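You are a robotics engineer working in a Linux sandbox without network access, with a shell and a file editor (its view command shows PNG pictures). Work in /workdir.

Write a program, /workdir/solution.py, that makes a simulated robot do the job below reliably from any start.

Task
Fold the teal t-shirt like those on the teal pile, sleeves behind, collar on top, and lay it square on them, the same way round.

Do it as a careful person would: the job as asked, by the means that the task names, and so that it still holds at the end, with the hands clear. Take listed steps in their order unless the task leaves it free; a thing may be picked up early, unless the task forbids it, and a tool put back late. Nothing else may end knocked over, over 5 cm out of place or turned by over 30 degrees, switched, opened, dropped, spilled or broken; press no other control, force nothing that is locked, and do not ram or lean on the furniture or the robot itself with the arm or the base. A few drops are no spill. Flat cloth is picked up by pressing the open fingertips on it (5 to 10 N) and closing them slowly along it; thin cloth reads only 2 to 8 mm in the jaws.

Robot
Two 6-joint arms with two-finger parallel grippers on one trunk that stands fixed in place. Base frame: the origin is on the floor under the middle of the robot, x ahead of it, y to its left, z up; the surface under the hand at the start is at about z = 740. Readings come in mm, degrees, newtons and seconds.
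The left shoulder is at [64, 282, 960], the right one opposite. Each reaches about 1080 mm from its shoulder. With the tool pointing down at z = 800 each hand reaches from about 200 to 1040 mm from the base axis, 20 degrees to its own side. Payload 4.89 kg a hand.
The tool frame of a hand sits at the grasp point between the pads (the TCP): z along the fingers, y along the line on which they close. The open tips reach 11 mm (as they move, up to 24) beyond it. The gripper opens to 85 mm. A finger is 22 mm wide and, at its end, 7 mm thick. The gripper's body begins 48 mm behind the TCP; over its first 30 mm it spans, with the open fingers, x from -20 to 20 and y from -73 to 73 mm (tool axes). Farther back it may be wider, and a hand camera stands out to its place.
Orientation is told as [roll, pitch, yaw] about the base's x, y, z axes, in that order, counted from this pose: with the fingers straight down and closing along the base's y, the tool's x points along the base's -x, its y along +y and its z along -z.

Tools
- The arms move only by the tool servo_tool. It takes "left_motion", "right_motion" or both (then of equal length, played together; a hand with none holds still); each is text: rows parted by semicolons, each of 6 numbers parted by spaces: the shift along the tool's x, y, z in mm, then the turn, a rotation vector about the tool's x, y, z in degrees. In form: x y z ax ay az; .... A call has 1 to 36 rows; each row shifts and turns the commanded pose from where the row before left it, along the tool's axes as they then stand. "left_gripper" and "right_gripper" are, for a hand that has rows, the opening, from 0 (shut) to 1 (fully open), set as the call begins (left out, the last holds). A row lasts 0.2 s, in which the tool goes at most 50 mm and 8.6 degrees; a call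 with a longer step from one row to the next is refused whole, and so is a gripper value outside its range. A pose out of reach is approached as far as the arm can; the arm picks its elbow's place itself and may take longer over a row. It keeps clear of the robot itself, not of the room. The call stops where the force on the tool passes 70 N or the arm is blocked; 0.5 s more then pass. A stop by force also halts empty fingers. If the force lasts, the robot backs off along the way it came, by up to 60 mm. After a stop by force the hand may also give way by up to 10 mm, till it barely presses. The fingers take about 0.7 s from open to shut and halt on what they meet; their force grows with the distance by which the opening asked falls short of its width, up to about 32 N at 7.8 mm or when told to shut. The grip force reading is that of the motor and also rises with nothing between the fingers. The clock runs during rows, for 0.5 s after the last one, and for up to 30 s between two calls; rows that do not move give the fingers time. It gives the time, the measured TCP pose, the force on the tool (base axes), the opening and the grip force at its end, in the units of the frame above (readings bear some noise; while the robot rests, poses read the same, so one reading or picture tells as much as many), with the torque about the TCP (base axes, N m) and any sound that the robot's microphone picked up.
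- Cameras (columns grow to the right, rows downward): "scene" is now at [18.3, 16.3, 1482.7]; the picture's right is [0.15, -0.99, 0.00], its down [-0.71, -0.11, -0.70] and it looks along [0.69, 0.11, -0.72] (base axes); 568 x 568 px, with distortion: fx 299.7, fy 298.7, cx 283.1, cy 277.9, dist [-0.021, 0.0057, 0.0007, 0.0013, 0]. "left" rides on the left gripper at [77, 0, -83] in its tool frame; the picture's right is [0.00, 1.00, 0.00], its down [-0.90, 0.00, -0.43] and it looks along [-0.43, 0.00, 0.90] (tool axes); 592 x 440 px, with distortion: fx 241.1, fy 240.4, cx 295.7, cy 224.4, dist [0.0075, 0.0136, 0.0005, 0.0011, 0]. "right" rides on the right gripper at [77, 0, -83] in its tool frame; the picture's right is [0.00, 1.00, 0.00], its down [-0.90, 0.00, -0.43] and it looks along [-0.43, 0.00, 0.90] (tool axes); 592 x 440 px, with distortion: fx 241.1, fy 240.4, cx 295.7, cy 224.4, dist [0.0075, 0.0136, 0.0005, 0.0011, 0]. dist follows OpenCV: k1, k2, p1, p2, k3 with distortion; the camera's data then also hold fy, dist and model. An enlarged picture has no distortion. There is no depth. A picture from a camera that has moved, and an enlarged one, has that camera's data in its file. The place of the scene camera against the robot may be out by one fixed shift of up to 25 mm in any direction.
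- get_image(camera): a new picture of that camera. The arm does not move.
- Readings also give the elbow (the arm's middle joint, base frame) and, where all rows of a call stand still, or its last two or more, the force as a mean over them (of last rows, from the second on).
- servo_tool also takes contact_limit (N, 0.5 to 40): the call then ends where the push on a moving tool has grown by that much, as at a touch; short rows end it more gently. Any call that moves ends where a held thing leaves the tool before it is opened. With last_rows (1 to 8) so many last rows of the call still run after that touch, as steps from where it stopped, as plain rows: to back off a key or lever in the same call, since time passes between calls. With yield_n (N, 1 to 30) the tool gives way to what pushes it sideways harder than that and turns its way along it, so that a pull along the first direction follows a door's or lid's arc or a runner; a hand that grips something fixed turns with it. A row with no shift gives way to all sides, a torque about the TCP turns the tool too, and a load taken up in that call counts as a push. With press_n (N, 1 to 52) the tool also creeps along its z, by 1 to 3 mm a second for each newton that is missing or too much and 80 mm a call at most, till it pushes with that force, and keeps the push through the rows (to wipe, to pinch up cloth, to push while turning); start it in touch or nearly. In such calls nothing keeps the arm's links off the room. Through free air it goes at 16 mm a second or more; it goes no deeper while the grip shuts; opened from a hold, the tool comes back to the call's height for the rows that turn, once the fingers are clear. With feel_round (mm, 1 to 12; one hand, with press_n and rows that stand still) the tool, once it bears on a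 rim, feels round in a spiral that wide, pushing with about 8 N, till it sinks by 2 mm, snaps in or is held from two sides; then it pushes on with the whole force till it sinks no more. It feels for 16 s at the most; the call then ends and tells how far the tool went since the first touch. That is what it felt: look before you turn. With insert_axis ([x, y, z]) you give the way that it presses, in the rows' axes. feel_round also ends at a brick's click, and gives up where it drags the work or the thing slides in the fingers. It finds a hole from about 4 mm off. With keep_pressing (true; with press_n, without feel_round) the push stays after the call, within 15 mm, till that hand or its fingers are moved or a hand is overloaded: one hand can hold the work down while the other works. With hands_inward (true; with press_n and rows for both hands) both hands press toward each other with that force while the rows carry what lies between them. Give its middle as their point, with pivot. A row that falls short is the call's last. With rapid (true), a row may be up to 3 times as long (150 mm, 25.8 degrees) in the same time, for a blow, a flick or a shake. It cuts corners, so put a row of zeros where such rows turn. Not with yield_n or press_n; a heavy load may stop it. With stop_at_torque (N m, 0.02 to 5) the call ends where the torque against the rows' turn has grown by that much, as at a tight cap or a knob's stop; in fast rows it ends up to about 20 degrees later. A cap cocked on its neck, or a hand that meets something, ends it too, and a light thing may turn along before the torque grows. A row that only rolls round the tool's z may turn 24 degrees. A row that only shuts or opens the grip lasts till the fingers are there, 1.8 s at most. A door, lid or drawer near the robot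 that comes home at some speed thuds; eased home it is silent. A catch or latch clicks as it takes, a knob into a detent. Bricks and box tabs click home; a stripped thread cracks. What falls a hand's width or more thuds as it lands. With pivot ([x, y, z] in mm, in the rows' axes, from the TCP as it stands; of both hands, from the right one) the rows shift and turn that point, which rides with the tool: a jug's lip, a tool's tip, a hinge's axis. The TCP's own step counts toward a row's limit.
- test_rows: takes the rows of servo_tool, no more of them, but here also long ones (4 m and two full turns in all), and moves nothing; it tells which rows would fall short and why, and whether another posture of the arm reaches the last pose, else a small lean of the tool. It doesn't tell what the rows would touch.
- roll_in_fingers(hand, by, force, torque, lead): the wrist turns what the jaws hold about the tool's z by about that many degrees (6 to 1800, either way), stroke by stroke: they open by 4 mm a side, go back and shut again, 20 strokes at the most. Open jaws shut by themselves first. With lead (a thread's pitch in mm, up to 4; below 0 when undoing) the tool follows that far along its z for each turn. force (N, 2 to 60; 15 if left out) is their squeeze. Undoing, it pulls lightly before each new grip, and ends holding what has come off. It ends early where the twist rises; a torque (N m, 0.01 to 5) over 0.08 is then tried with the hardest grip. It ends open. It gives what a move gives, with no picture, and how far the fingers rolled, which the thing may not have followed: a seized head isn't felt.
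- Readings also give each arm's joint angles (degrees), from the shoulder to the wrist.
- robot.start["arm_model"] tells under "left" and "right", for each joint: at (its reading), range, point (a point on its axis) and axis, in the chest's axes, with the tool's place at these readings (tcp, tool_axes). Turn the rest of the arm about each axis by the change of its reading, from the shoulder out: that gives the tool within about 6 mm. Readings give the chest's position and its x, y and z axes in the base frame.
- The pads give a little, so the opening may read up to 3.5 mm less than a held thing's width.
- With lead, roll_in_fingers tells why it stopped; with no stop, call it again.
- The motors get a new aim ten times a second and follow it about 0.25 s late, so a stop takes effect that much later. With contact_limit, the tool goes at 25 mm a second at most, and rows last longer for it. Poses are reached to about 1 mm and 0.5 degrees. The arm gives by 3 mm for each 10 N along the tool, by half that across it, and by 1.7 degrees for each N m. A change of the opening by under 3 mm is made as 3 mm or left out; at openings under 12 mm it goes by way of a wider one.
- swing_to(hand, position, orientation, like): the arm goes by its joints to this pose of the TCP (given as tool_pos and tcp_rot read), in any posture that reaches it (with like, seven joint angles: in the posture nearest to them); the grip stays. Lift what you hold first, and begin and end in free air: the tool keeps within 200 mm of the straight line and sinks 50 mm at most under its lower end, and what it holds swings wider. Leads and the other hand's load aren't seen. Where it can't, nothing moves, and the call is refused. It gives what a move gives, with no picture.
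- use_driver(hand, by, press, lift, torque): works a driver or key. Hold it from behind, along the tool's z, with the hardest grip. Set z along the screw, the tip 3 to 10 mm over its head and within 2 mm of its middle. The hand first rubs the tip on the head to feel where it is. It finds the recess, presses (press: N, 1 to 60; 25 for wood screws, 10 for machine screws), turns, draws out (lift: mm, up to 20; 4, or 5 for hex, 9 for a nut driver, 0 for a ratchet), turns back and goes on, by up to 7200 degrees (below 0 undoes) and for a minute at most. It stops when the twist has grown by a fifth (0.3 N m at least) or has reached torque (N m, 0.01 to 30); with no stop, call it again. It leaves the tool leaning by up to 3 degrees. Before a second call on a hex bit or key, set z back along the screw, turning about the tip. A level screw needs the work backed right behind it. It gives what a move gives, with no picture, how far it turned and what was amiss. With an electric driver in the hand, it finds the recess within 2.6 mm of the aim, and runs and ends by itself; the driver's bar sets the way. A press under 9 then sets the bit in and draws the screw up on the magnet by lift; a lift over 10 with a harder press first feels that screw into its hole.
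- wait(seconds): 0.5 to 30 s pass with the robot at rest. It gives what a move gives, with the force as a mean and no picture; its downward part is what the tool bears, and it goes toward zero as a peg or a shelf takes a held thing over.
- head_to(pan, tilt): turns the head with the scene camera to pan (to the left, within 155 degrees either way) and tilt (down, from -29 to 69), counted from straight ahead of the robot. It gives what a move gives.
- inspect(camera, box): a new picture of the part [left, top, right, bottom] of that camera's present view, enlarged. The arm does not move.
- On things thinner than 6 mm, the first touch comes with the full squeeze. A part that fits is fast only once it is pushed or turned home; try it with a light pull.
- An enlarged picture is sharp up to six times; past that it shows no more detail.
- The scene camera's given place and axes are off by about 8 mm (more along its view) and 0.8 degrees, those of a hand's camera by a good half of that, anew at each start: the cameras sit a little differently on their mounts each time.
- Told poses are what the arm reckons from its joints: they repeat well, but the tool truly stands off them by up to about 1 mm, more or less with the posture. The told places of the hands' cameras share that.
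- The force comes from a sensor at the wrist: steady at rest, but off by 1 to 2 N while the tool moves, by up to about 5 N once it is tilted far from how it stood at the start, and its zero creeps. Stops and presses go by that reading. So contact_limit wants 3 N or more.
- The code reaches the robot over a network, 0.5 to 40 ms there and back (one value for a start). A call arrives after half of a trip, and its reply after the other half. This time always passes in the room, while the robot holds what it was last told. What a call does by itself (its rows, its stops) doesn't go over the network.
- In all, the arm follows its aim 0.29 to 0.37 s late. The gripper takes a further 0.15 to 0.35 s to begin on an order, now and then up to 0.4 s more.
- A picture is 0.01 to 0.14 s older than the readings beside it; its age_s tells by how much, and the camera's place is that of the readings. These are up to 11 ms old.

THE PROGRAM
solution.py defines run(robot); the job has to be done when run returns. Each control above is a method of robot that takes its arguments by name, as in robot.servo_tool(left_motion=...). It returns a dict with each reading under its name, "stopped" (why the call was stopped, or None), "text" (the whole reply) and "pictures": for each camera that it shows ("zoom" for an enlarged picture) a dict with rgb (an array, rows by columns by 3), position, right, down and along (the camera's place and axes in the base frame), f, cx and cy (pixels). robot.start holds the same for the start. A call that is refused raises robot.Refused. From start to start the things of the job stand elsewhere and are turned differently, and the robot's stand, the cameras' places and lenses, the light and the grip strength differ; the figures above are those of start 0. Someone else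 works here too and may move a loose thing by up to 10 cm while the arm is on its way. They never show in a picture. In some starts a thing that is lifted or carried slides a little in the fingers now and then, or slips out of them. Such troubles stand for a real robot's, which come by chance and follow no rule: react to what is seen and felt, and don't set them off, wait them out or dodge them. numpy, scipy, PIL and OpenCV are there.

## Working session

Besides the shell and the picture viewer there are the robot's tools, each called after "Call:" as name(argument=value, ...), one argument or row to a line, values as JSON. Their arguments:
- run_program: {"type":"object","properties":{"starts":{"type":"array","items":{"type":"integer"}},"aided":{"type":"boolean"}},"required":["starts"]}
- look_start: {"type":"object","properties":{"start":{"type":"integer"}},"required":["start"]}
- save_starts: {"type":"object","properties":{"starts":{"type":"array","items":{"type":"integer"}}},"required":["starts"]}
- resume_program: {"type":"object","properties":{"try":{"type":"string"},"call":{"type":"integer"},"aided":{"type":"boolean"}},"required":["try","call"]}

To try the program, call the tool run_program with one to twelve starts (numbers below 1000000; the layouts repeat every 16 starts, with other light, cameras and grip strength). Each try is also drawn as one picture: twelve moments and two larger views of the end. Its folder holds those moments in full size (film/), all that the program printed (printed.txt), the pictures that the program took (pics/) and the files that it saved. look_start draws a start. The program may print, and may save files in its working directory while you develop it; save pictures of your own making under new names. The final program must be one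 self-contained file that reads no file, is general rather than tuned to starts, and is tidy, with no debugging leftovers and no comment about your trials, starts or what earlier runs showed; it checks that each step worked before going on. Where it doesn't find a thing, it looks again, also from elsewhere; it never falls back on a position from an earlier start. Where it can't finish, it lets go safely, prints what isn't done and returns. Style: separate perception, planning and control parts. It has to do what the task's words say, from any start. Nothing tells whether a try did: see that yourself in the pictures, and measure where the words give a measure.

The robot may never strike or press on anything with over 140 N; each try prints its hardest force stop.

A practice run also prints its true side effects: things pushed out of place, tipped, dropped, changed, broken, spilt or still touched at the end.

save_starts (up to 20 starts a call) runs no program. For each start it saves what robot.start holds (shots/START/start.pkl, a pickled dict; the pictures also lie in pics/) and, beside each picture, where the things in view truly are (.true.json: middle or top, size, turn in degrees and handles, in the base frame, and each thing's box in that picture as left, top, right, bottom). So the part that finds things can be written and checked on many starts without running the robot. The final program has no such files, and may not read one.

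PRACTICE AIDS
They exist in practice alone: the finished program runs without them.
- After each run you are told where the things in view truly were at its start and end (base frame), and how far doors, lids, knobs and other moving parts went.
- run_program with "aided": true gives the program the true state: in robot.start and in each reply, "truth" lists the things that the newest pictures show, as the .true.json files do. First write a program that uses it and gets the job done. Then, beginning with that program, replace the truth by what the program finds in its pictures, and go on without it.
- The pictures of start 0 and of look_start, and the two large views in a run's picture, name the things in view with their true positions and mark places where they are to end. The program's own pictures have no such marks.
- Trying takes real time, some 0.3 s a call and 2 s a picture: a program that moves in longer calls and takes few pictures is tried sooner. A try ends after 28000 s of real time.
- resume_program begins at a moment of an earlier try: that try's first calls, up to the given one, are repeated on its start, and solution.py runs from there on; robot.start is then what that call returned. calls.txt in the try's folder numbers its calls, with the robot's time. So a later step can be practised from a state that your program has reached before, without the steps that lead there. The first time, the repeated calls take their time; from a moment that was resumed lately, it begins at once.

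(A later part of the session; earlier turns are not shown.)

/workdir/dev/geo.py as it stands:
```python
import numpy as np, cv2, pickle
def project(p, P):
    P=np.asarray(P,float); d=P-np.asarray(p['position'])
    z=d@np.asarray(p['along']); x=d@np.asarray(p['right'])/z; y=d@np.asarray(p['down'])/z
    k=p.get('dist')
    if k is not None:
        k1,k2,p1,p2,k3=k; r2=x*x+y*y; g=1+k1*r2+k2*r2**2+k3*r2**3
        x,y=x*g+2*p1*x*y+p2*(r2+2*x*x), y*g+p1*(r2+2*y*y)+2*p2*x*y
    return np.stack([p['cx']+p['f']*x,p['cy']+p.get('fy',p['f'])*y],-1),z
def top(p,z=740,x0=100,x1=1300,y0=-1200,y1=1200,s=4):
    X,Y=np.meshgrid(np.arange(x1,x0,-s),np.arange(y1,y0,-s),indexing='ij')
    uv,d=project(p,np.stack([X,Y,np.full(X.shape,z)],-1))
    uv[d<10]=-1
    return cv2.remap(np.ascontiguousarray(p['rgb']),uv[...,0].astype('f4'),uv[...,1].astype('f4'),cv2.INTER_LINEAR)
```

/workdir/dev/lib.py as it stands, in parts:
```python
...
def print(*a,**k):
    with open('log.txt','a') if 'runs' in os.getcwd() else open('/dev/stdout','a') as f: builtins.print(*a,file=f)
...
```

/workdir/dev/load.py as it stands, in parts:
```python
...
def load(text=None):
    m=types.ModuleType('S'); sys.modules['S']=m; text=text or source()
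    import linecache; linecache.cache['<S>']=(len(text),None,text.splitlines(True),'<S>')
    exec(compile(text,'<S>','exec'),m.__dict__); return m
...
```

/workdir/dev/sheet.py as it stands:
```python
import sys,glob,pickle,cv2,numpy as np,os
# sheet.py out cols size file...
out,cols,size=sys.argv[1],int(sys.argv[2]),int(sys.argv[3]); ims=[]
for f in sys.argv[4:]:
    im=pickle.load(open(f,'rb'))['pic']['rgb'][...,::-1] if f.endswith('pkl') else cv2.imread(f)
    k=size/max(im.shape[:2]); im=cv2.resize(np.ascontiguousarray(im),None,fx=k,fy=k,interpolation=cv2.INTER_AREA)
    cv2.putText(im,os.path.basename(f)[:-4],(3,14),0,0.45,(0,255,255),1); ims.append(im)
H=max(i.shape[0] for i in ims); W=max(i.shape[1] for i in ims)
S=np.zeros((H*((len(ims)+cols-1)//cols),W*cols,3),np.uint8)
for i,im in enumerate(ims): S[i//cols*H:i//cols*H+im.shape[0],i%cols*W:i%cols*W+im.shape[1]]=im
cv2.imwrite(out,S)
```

```bash
cd /workdir; cat dev/lib.py; cat solution.py
```

```text
"""development helpers"""
import time, pickle, os
import numpy as np, cv2
from scipy.spatial.transform import Rotation as Rot
from geo import project, top
import builtins
def print(*a,**k):
    with open('log.txt','a') if 'runs' in os.getcwd() else open('/dev/stdout','a') as f: builtins.print(*a,file=f)
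R0=np.diag([-1.,1,-1]); HANDS=('left','right'); SIDE={'left':1,'right':-1}
def ori(rpy): return Rot.from_euler('xyz',rpy,degrees=True).as_matrix()@R0
def tool(yaw=0,tilt=0,heading=0):
    h=np.radians(heading)
    return Rot.from_rotvec(-np.radians(tilt)*np.array([-np.sin(h),np.cos(h),0])).as_matrix()@ori([0,0,yaw])
def tip(w):
    s=-0.0993+w/114.3
    return 11+57.15*(np.sqrt(1-s*s)-0.765)
def ik(hand,p,R):
    """joint angles or None; also stretch"""
    s=SIDE[hand]; M=np.array([1,s,1.]); p=np.asarray(p)*M; z=R[:,2]*M; x=R[:,0]*M
    w=p-242*z-np.array([60,420,960.]); r=np.hypot(w[0],w[1])
    if r<140: return None,9999
    phi=np.arctan2(w[1],w[0])+np.arcsin(134/r)
    u=np.array([np.cos(phi),np.sin(phi),0]); n=np.array([-u[1],u[0],0])
    a=np.cross(z,n); a/=np.linalg.norm(a)
    w1=w-100*a; X,Z=w1@u,w1[2]; d=np.hypot(X,Z)
    c=(d*d-425**2-392**2)/(2*425*392)
    if abs(c)>1: return None,d
    q4=np.arccos(c); q2=np.arctan2(X,Z)-np.arctan2(392*np.sin(q4),425+392*np.cos(q4))
    q5=(np.degrees(q2+q4-np.arctan2(a@u,a[2]))+90+76)%360-76
    q6=np.degrees(np.arccos(z@n)); q7=np.degrees(np.arctan2(np.cross(-a,x)@-z,-a@x))
    return np.array([-np.degrees(phi),np.degrees(q2),np.degrees(q4),q5,q6,q7]),d
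def rows(p,R,way):
    out=[]
    for q,S in way:
        out.append(list(R.T@(q-p))+list(Rot.from_matrix(R.T@S).as_rotvec(degrees=True)));p,R=q,S
    return ';'.join(' '.join('%.3f'%v for v in r) for r in out)
def V(*a): return np.array(a,float)
class Dev:
    def __init__(s,robot):
        s.robot=robot; s.r=robot.start; s.truth=robot.start.get('truth'); s.n=0; s.t0=time.time(); s.k=0
        if 'left_tool_pos' not in s.r: s.call('wait',seconds=0.5)
    def call(s,name,**k):
        t=time.time(); r=getattr(s.robot,name)(**k); s.n+=1
        if 'left_tool_pos' in r: s.r=r
        if r.get('truth'): s.truth=r['truth']
        m='#%d %s real %.0f/%.0f t=%s'%(s.n,name,time.time()-t,time.time()-s.t0,r.get('clock'))
        if name=='servo_tool':
            for h in HANDS:
                if h+'_motion' in k: m+=' | %s %s F%s w%.1f g%.0f'%(h[0].upper(),np.round(r[h+'_tool_pos']).astype(int).tolist(),r.get(h+'_mean force',r[h+'_contact_force']),r[h+'_gripper_width'],r[h+'_finger_force'])
        if r.get('stopped'): m+=' STOP '+r['stopped'][:75]
        if name not in('get_image','inspect'): print(m,flush=True)
        return r
    def pose(s,h): return np.array(s.r[h+'_tool_pos']),ori(s.r[h+'_tcp_rot'])
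    def shirt(s):
        t=[t for t in s.truth if t['name']=='teal t-shirt']
        return t[0] if t else None
    def go(s,*legs,step=48,hold=0,grip=None,**k):
        """legs: dicts hand->(p,R or None); optional key 'n' or 'step'"""
        hands=[h for h in HANDS if any(h in l for l in legs) or (grip and h in grip)]
        cur={h:s.pose(h) for h in hands}; way={h:[] for h in hands}; rapid=False
        for l in legs:
            st=l.get('step',step); ast=8.3*max(1,st/49); n=l.get('n',1); rapid|=st>49.5
            tg={}
            for h in hands:
                q,S=l.get(h,cur[h]); q=cur[h][0] if q is None else np.array(q,float); S=cur[h][1] if S is None else S
                rv=Rot.from_matrix(S@cur[h][1].T).as_rotvec(); tg[h]=(q,S,rv)
                n=int(max(n,np.ceil(np.linalg.norm(q-cur[h][0])/st),np.ceil(np.degrees(np.linalg.norm(rv))/ast)))
            for h in hands:
                q,S,rv=tg[h]; p,R=cur[h]
                way[h]+=[(p+(q-p)*i/n,Rot.from_rotvec(rv*i/n).as_matrix()@R) for i in range(1,n+1)]; cur[h]=(q,S)
        for h in hands:
            way[h]+=[cur[h]]*hold
            bad=[i for i,(p,R) in enumerate(way[h]) if ik(h,p,R)[0] is None]
            if bad: print('   out of reach',h,bad)
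        N=len(way[hands[0]]); frm={h:s.pose(h) for h in hands}
        for i in range(0,N,36):
            a={h+'_motion':rows(*frm[h],way[h][i:i+36]) for h in hands}
            if grip and i==0: a.update({h+'_gripper':g/85 for h,g in grip.items()})
            if rapid: a['rapid']=True
            r=s.call('servo_tool',**a,**k)
            if r['stopped']: break
            frm={h:way[h][min(i+35,N-1)] for h in hands}
        return r
    def pic(s,cam='scene',box=None,tag=''):
        r=s.call('inspect',camera=cam,box=[int(b) for b in box]) if box is not None else s.call('get_image',camera=cam)
        p=r['pictures']['zoom' if box is not None else cam]
        s.k+=1; os.makedirs('my',exist_ok=True)
        pickle.dump(dict(pic=p,truth=s.truth,r={k:v for k,v in s.r.items() if k!='pictures'}),open('my/%02d_%s%s.pkl'%(s.k,cam,tag),'wb'))
        return p
    def tell(s):
        t=s.shirt()
        if t: print('   truth',[[int(v) for v in c] for c in t['own_corners']],'neck',t['neck'],'open',t['lies_open'],'top',t['top_z'])
    def sidetool(s,h,p,tilt,yaw=0):
        """tool tilted away from its shoulder"""
        hd=np.degrees(np.arctan2(p[1]-SIDE[h]*300,p[0]-60))
        return tool(hd+yaw,tilt,hd)

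def teal(rgb):
    c=cv2.GaussianBlur(rgb,(0,0),0.7).astype('f4')+2; r,g,b=c[...,0],c[...,1],c[...,2]
    return ((g-r)/(g+r)>0.15)&((b-g)/(b+g)<0.09)&(g>18)
X1,Y1,S=1300,1200,2
def topv(p,z=743): return top(p,z=z,s=S)
def xy(rc): rc=np.asarray(rc,float); return np.stack([X1-rc[...,0]*S,Y1-rc[...,1]*S],-1)
def px(p): return (int(round((Y1-p[1])/S)),int(round((X1-p[0])/S)))
# layout: near edge, left edge, pile's left side
LAY={0:(280,700,-340),1:(245,770,-270),2:(435,600,-420),3:(385,490,-420),4:(405,530,-350),5:(490,510,-380),6:(405,590,-280),7:(385,690,-330),8:(445,660,-400),9:(195,890,0),10:(200,1030,120),11:(410,620,-380),12:(275,620,-360),13:(450,470,-420),14:(240,850,-190),15:(295,690,-240)}
CEN={0:(597,-36),1:(447,52),2:(765,-89),3:(625,-256),4:(707,-156),5:(731,-188),6:(713,-66),7:(690,13),8:(669,1),9:(440,232),10:(509,290),11:(700,-1),12:(610,-29),13:(773,-189),14:(541,169),15:(618,24)}
def startno(): return int(os.getcwd().split('start')[-1].split('_')[0])
def shirtmask(p,ymin,z=743):
    m=teal(topv(p,z)).astype('u1'); m[:,px((0,ymin))[0]:]=0
    m=cv2.morphologyEx(m,cv2.MORPH_OPEN,np.ones((3,3),'u1'))
    n,l,st,_=cv2.connectedComponentsWithStats(m)
    return l==1+np.argmax(st[1:,4])
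import sys; sys.path.insert(0,'/workdir/dev')
from lib import *
def run(robot):
    d=Dev(robot); t=d.shirt(); c=np.array(t['centre']); oc=np.array(t['own_corners']); no=startno(); near,yl,yp=LAY[no%16]
    var=no%4; W=(40,40,60,60)[var]; press=var%2
    print('variant',W,press)
    d.go({'right':([350,-650,1100],tool())},step=120)
    def pinch(h,g,yaw,zt=743):
        yaw=(yaw+90)%180-90; R=tool(yaw)
        d.go({h:([*g,900],R)},step=120,grip={h:W})
        d.go({h:([*g,790],R)},{h:([*g,zt+tip(W)],R),'n':2})
        for i in range(3):
            w=d.r[h+'_gripper_width']
            d.go(hold=1,grip={h:0},**({'press_n':6} if press else {}))
            if w-d.r[h+'_gripper_width']<1: break
    def lift(h,P):
        Q=V(P[0],P[1],1250); d.go({h:(d.pose(h)[0]+V(0,0,100),None)},{h:(Q,d.sidetool(h,Q,25)),'step':80})
        if d.r['stopped']: return False
        d.go({h:(P,d.sidetool(h,P,100)),'step':80},hold=2)
        d.tell(); return not d.r['stopped']
    xw=max(near+200,520); y0=max(yp+330,20)
    zmax=max(z for z in range(1400,1800,10) if ik('left',[xw,y0,z],d.sidetool('left',[xw,y0],100))[1]<805)
    P=V(xw,y0,zmax)
    n=np.array(t['neck']); u=n[:2]-c[:2]; u/=np.linalg.norm(u)
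    g=n[:2]-15*u; yaw=np.degrees(np.arctan2(u[1],u[0]))
    d.call('head_to',pan=np.degrees(np.arctan2(y0+100,xw)),tilt=28)
    for cyc in range(3):
        pinch('left',g,yaw)
        ok=lift('left',P); d.pic()
        if ok:
            low=min(q[2] for q in d.shirt()['own_corners']); L=P[2]-low+20
            Q=V(xw,y0,min(P[2],740+L)); E=V(xw,y0+450,max(850,740+L-470))
            d.go({'left':(Q,d.sidetool('left',Q,70)),'step':80},{'left':(E,d.sidetool('left',E,20)),'step':48})
            if cyc==2: break
            E2=V(xw,min(y0+520,yl-150),850)
            d.go({'left':(E2,tool()),'step':70})
        d.go({'left':(d.pose('left')[0]+V(0,0,5),None)},grip={'left':60})
        d.go({'left':([xw+40,y0+80,1150],tool()),'step':120},hold=1)
        p=d.pic('left'); d.tell(); m=shirtmask(p,yp+25); q=xy(np.argwhere(m))
        e=q[q[:,1]<q[:,1].min()+6].mean(0); inn=q[np.linalg.norm(q-e,axis=1)<50].mean(0)-e; inn/=np.linalg.norm(inn)
        g=e+24*inn; yaw=np.degrees(np.arctan2(inn[1],inn[0])); print('   tail',e,inn)
    # right hand takes the tail
    d.go({'right':([xw+40,y0-60,1100],tool()),'step':120},hold=1)
    p=d.pic('right'); d.tell(); m=shirtmask(p,yp+25); q=xy(np.argwhere(m))
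    e=q[q[:,1]<q[:,1].min()+6].mean(0); inn=q[np.linalg.norm(q-e,axis=1)<50].mean(0)-e; inn/=np.linalg.norm(inn)
    pinch('right',e+24*inn,np.degrees(np.arctan2(inn[1],inn[0])))
    ym=(yl+yp)/2; 
    def both(x,z,sep,tilt): return {h:([x,ym+SIDE[h]*sep/2,z],tool(0,tilt,0)) for h in HANDS}
    d.go({'right':(d.pose('right')[0]+V(0,0,100),None)},dict(both(xw+100,1380,640,45),step=70))
    for sep in range(680,1100,40):
        d.go(both(xw+100,1380,sep,45),hold=1); d.tell()
        if abs(d.r['left_contact_force'][1]-d.r['right_contact_force'][1])>6 or d.r['stopped']: break
    d.pic()
```

```bash
cd /workdir; ls runs/005_start1 runs/005_start1/my runs/005_start1/film; cat runs/005_start1/log.txt | head -60; python3 dev/sheet.py /tmp/a.png 3 500 start0/pics/000_scene.png shots/2/pics/*scene.png shots/9/pics/*scene.png; ls shots/2/pics
```

```text
runs/005_start1:
calls.txt
film
film.png
my
pics
printed.txt
solution.py

runs/005_start1/film:
00_0s.png
01_12s.png
02_18s.png
03_24s.png
04_29s.png
05_39s.png
06_45s.png
07_56s.png
08_59s.png
09_71s.png
10_76s.png
11_76s.png

runs/005_start1/my:
01_scene.pkl
02_left.pkl
03_scene.pkl
04_left.pkl
05_scene.pkl
06_right.pkl
07_scene.pkl
000_left.json
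000_left.png
000_left.true.json
000_right.json
000_right.png
000_right.true.json
000_scene.json
000_scene.png
000_scene.true.jsoncat: runs/005_start1/log.txt: No such file or directory
```

View /tmp/a.png

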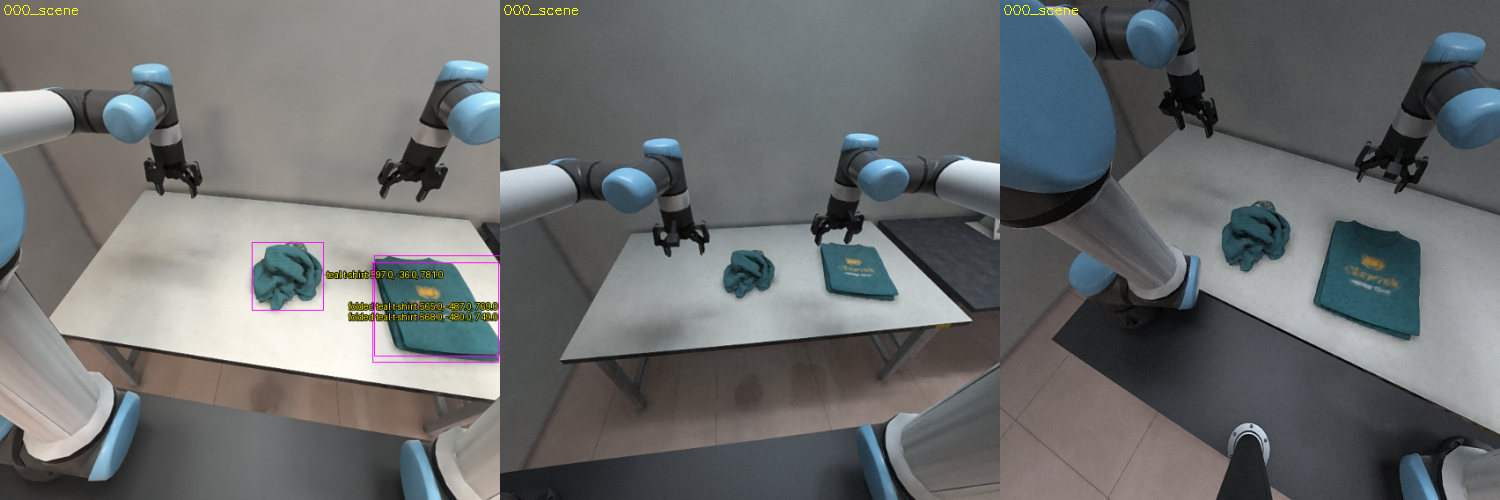

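```bash
cd /workdir; python3 dev/sheet.py /tmp/a.png 4 420 $(for s in 0 1 2 3 4 5 6 7 8 11 12 15; do ls runs/005_start$s/my/*scene.pkl | tail -1; done); tail -30 runs/005_start1/printed.txt | cut -c1-200
```

```text
#15 servo_tool real 2/385 t=29.2 | L [493, 80, 900] F[0.3, -0.2, 1.1] w40.4 g0
#16 servo_tool real 12/397 t=30.9 | L [493, 80, 768] F[-1.5, 0.1, 6.3] w40.8 g0
#17 servo_tool real 39/436 t=33.2 | L [493, 80, 769] F[0.4, -0.6, 5.6] w4.0 g45
#18 servo_tool real 19/455 t=34.1 | L [493, 80, 769] F[0.6, -0.5, 5.6] w4.0 g45
#19 servo_tool real 45/499 t=36.4 | L [520, 59, 1247] F[-0.4, 0.2, -1.6] w4.0 g44
#20 servo_tool real 30/529 t=38.9 | L [519, 59, 1790] F[-1.93, -1.19, -0.13] w3.6 g45
   truth [[540, 86, 1531], [562, 67, 1791], [508, 118, 1262], [562, 92, 1120]] neck [455.0, 51.0, 1130.0] open 0.08 top 1826.0
#22 servo_tool real 56/586 t=43.4 | L [520, 509, 960] F[0.0, -0.6, 0.2] w3.6 g45
#23 servo_tool real 15/601 t=44.6 | L [521, 580, 850] F[0.7, 0.5, -0.3] w3.6 g44
#24 servo_tool real 20/621 t=46.3 | L [521, 580, 855] F[0.1, -0.1, 0.0] w60.1 g0
#25 servo_tool real 5/626 t=48.2 | L [559, 141, 1152] F[0.4, 0.4, 0.4] w60.1 g0
   truth [[509, 468, 742], [545, 603, 742], [492, 188, 741], [570, 90, 741]] neck [437.0, 113.0, 742.0] open 0.25 top 805.0
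   tail [512.68292683 -13.41463415] [-0.06595143  0.99782283]
#27 servo_tool real 2/630 t=50.0 | L [512, 9, 900] F[0.9, -0.8, -0.2] w40.0 g0
#28 servo_tool real 12/642 t=51.7 | L [512, 10, 767] F[0.6, 0.4, 4.4] w40.0 g0
#29 servo_tool real 22/664 t=53.2 | L [512, 10, 769] F[0.5, -1.1, 5.8] w4.4 g45
#30 servo_tool real 12/676 t=54.1 | L [512, 10, 769] F[0.6, -1.4, 6.2] w4.4 g45
#31 servo_tool real 42/718 t=56.3 | L [519, 58, 1247] F[-1.2, -0.2, -1.2] w4.0 g45
#32 servo_tool real 34/752 t=58.8 | L [518, 61, 1791] F[-1.96, -1.78, 0.22] w4.0 g44
   truth [[581, 72, 1255], [456, 36, 1102], [659, 27, 1290], [563, 89, 1705]] neck [601.0, 91.0, 1601.0] open 0.09 top 1830.0
#34 servo_tool real 62/815 t=63.3 | L [521, 509, 979] F[0.0, -0.6, -0.8] w3.6 g46
#35 servo_tool real 20/835 t=65.4 | R [557, 1, 1099] F[0.2, -0.2, -0.1] w85.2 g0
   truth [[549, 231, 742], [452, 104, 741], [627, 176, 741], [528, 516, 857]] neck [554.0, 425.0, 758.0] open 0.3 top 971.0
#37 servo_tool real 15/852 t=67.2 | R [418, 80, 900] F[0.0, -0.7, -0.1] w40.0 g0
#38 servo_tool real 15/868 t=68.9 | R [417, 82, 767] F[0.4, 0.0, 1.9] w40.0 g0
#39 servo_tool real 30/897 t=71.4 | R [418, 83, 767] F[-0.7, -1.3, 5.1] w3.2 g45
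#40 servo_tool real 10/907 t=72.2 | R [418, 83, 767] F[0.0, -1.0, 5.2] w3.2 g45
#41 servo_tool real 34/942 t=75.3 | L [621, 568, 1381] F[-0.3, -3.1, -1.1] w3.6 g44 | R [620, -70, 1378] F[1.6, 2.3, -1.2] w2.9 g45
#42 servo_tool real 9/951 t=76.4 | L [620, 589, 1380] F[-0.7, -6.6, -0.4] w3.6 g45 | R [620, -89, 1380] F[0.8, 5.8, -1.4] w2.9 g45
   truth [[650, 151, 1076], [647, -64, 1356], [708, 169, 1056], [658, 556, 1271]] neck [660.0, 477.0, 1170.0] open 0.16 top 1391.0
```

View /tmp/a.png

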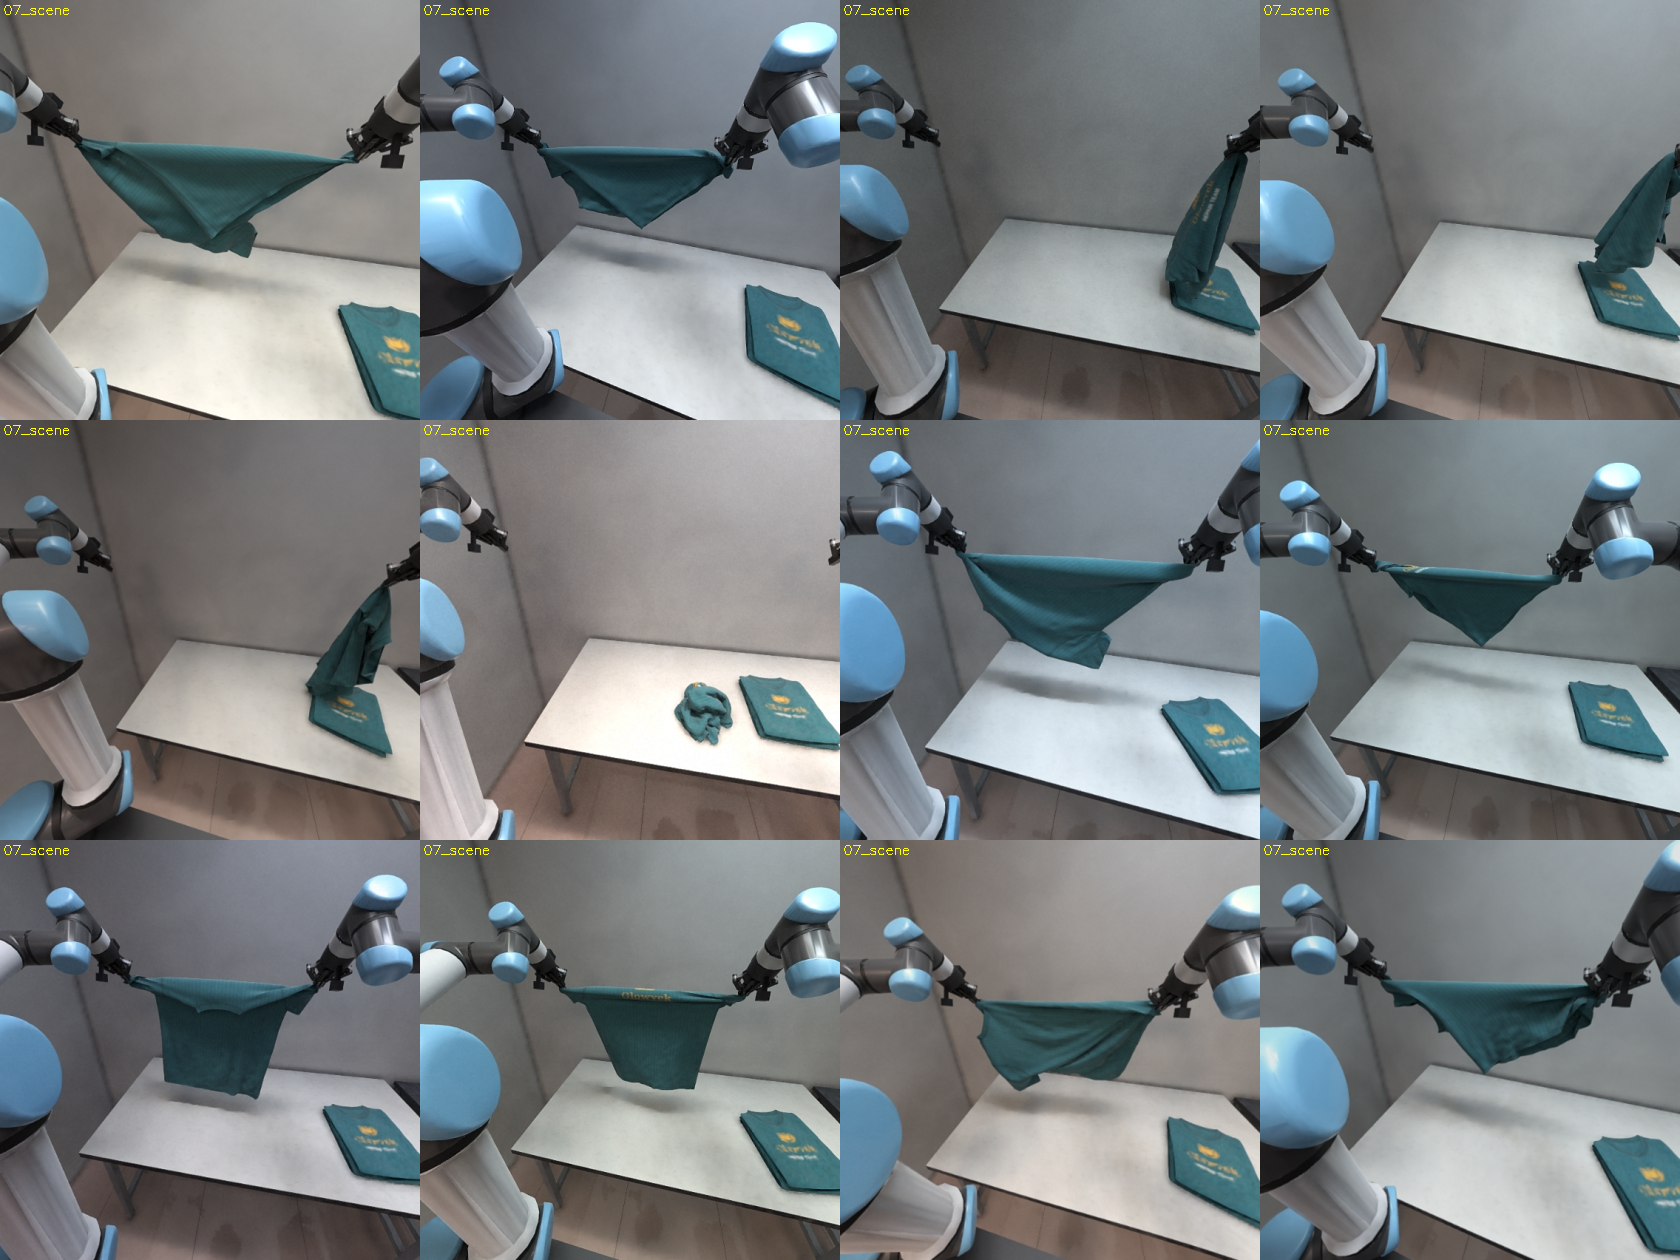

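```bash
cd /workdir; python3 - <<'E'
import pickle,numpy as np
s=pickle.load(open('shots/0/start.pkl','rb'))
print([k for k in s])
print(s['arm_model']['left']['range'])
for n in range(16):
    s=pickle.load(open(f'shots/{n}/start.pkl','rb'))
    print(n,s['left_tool_pos'],s['left_tcp_rot'],s['right_tool_pos'],s['chest position'],s['head pan, tilt'])
E
head -14 runs/005_start2/printed.txt | cut -c1-170; cat shots/0/pics/000_scene.true.json | head -c 1500
```

```text
['stopped', 'text', 'clock', 'left_tool_pos', 'left_tcp_rot', 'left_contact_force', 'left_wrist_torque', 'left_gripper_width', 'left_finger_force', 'left_joint angles', 'left_elbow', 'right_tool_pos', 'right_tcp_rot', 'right_contact_force', 'right_wrist_torque', 'right_gripper_width', 'right_finger_force', 'right_joint angles', 'right_elbow', 'chest position', 'chest axes', 'head pan, tilt', 'pictures', 'arm_model']
[[-170.0, 170.0], [-95.0, 112.0], [0.0, 0.0], [2.0, 164.0], [-66.0, 273.0], [-170.0, 170.0], [-175.0, 175.0]]
0 [599.4, 300.6, 1055.1] [0.0, 0.0, 0.0] [655.0, -304.0, 1072.5] [0.0, -0.2, 959.9] [8.9, 45.7]
1 [611.0, 288.9, 1037.7] [0.0, 0.0, 0.0] [622.2, -270.6, 1035.7] [0.0, 0.2, 960.0] [12.7, 57.4]
2 [547.4, 121.3, 1078.3] [0.0, 0.0, 0.0] [554.6, -324.3, 1079.8] [-0.2, -0.1, 960.1] [-5.6, 37.6]
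3 [556.2, 66.7, 1078.0] [0.0, 0.1, 0.0] [491.7, -506.1, 1092.2] [0.0, -0.0, 959.9] [-19.5, 46.4]
4 [548.1, 117.3, 1116.8] [-0.1, 0.0, 0.1] [649.6, -454.7, 1093.0] [0.2, -0.1, 959.9] [-6.3, 41.5]
5 [560.0, 28.7, 1088.8] [0.0, 0.0, 0.0] [462.9, -397.9, 1067.6] [0.1, 0.2, 960.0] [-24.2, 46.1]
6 [546.4, 123.2, 1079.0] [0.1, 0.1, -0.1] [660.5, -391.2, 1087.4] [0.2, -0.1, 960.0] [0.2, 43.7]
7 [559.7, 261.1, 1048.9] [0.0, 0.0, 0.0] [669.3, -340.4, 1066.4] [0.1, -0.1, 959.9] [-4.3, 41.9]
8 [599.1, 172.2, 1044.5] [-0.1, 0.0, 0.0] [598.2, -282.8, 1055.7] [-0.1, 0.1, 960.1] [1.6, 49.5]
9 [499.3, 455.4, 1056.4] [0.0, 0.0, -0.1] [558.1, -54.4, 1014.2] [-0.0, -0.1, 960.0] [26.7, 57.4]
10 [496.8, 561.1, 1042.2] [0.0, 0.0, -0.1] [468.1, 76.5, 1054.9] [0.0, 0.0, 960.1] [29.8, 51.2]
11 [540.9, 147.7, 1101.7] [0.0, -0.1, 0.0] [640.2, -408.5, 1058.9] [-0.0, 0.1, 959.9] [7.3, 48.4]
12 [565.0, 196.2, 1034.3] [0.0, 0.0, 0.0] [595.3, -309.2, 1034.3] [-0.0, 0.0, 959.9] [-2.0, 38.0]
13 [551.0, 96.3, 1069.3] [-0.1, 0.1, -0.1] [497.6, -474.5, 1043.3] [0.1, 0.0, 960.1] [-6.6, 38.4]
14 [474.5, 298.7, 1091.5] [0.0, 0.0, 0.0] [559.4, -27.0, 1037.5] [-0.1, 0.1, 959.9] [12.5, 43.1]
15 [510.1, 233.0, 1105.0] [0.0, 0.0, -0.1] [613.2, -255.3, 1086.6] [-0.0, 0.0, 959.9] [-5.5, 45.1]
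variant 60 0
#1 servo_tool real 2/2 t=2.4 | R [350, -650, 1100] F[-0.1, 0.2, -0.3] w85.2 g0
#2 head_to real 1/4 t=3.6
   out of reach left [3]
#3 servo_tool real 2/6 t=5.8 | L [813, -68, 938] F[0.1, -0.2, 0.1] w60.3 g0
   out of reach left [0, 1, 2, 3, 4, 5]
#4 servo_tool real 2/7 t=6.6 | L [816, -71, 929] F[0.1, 0.0, -0.1] w60.3 g0
#5 servo_tool real 1/9 t=8.3 | L [816, -71, 929] F[0.01, -0.1, 0.35] w0.0 g25
#6 servo_tool real 1/9 t=9.1 | L [816, -71, 929] F[0.03, -0.1, 0.33] w0.0 g24
   out of reach left [0, 1, 2]
#7 servo_tool real 1/10 t=10.0 | L [814, -70, 940] F[0.0, -0.2, 0.2] w0.0 g24
#8 servo_tool real 4/14 t=13.6 | L [636, 22, 1750] F[0.58, 0.5, 2.93] w0.0 g24
   truth [[640, -19, 742], [769, -70, 741], [666, -148, 743], [712, 2, 741]] neck [901.0, -125.0, 749.0] open 0.13 top 881.0
   out of reach left [0, 1, 2, 3, 4, 5]
{"time_s": 0.0, "things": [{"name": "teal t-shirt", "centre": [597.0, -36.0, 781.0], "corners": [[584.0, -149.0, 769.0], [738.0, -37.0, 742.0], [600.0, 84.0, 747.0], [456.0, 4.0, 753.0]], "top_z": 881.0, "own_corners": [[460.0, 6.0, 742.0], [596.0, -17.0, 741.0], [512.0, -114.0, 743.0], [526.0, 42.0, 741.0]], "lies_open": 0.13, "neck": [737.0, -44.0, 749.0], "box": [286, 275, 367, 352]}, {"name": "folded teal t-shirt", "centre": [565.0, -487.0, 769.0], "size": [286.0, 372.0, 20.0], "yaw": -86.0, "tilt": 0, "foot_top_z": [760.0, 779.0], "box": [425, 290, 575, 404]}, {"name": "folded teal t-shirt", "centre": [568.0, -480.0, 749.0], "size": [286.0, 372.0, 20.0], "yaw": -89.0, "tilt": 0, "foot_top_z": [736.0, 762.0], "box": [423, 298, 566, 411]}]}
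```

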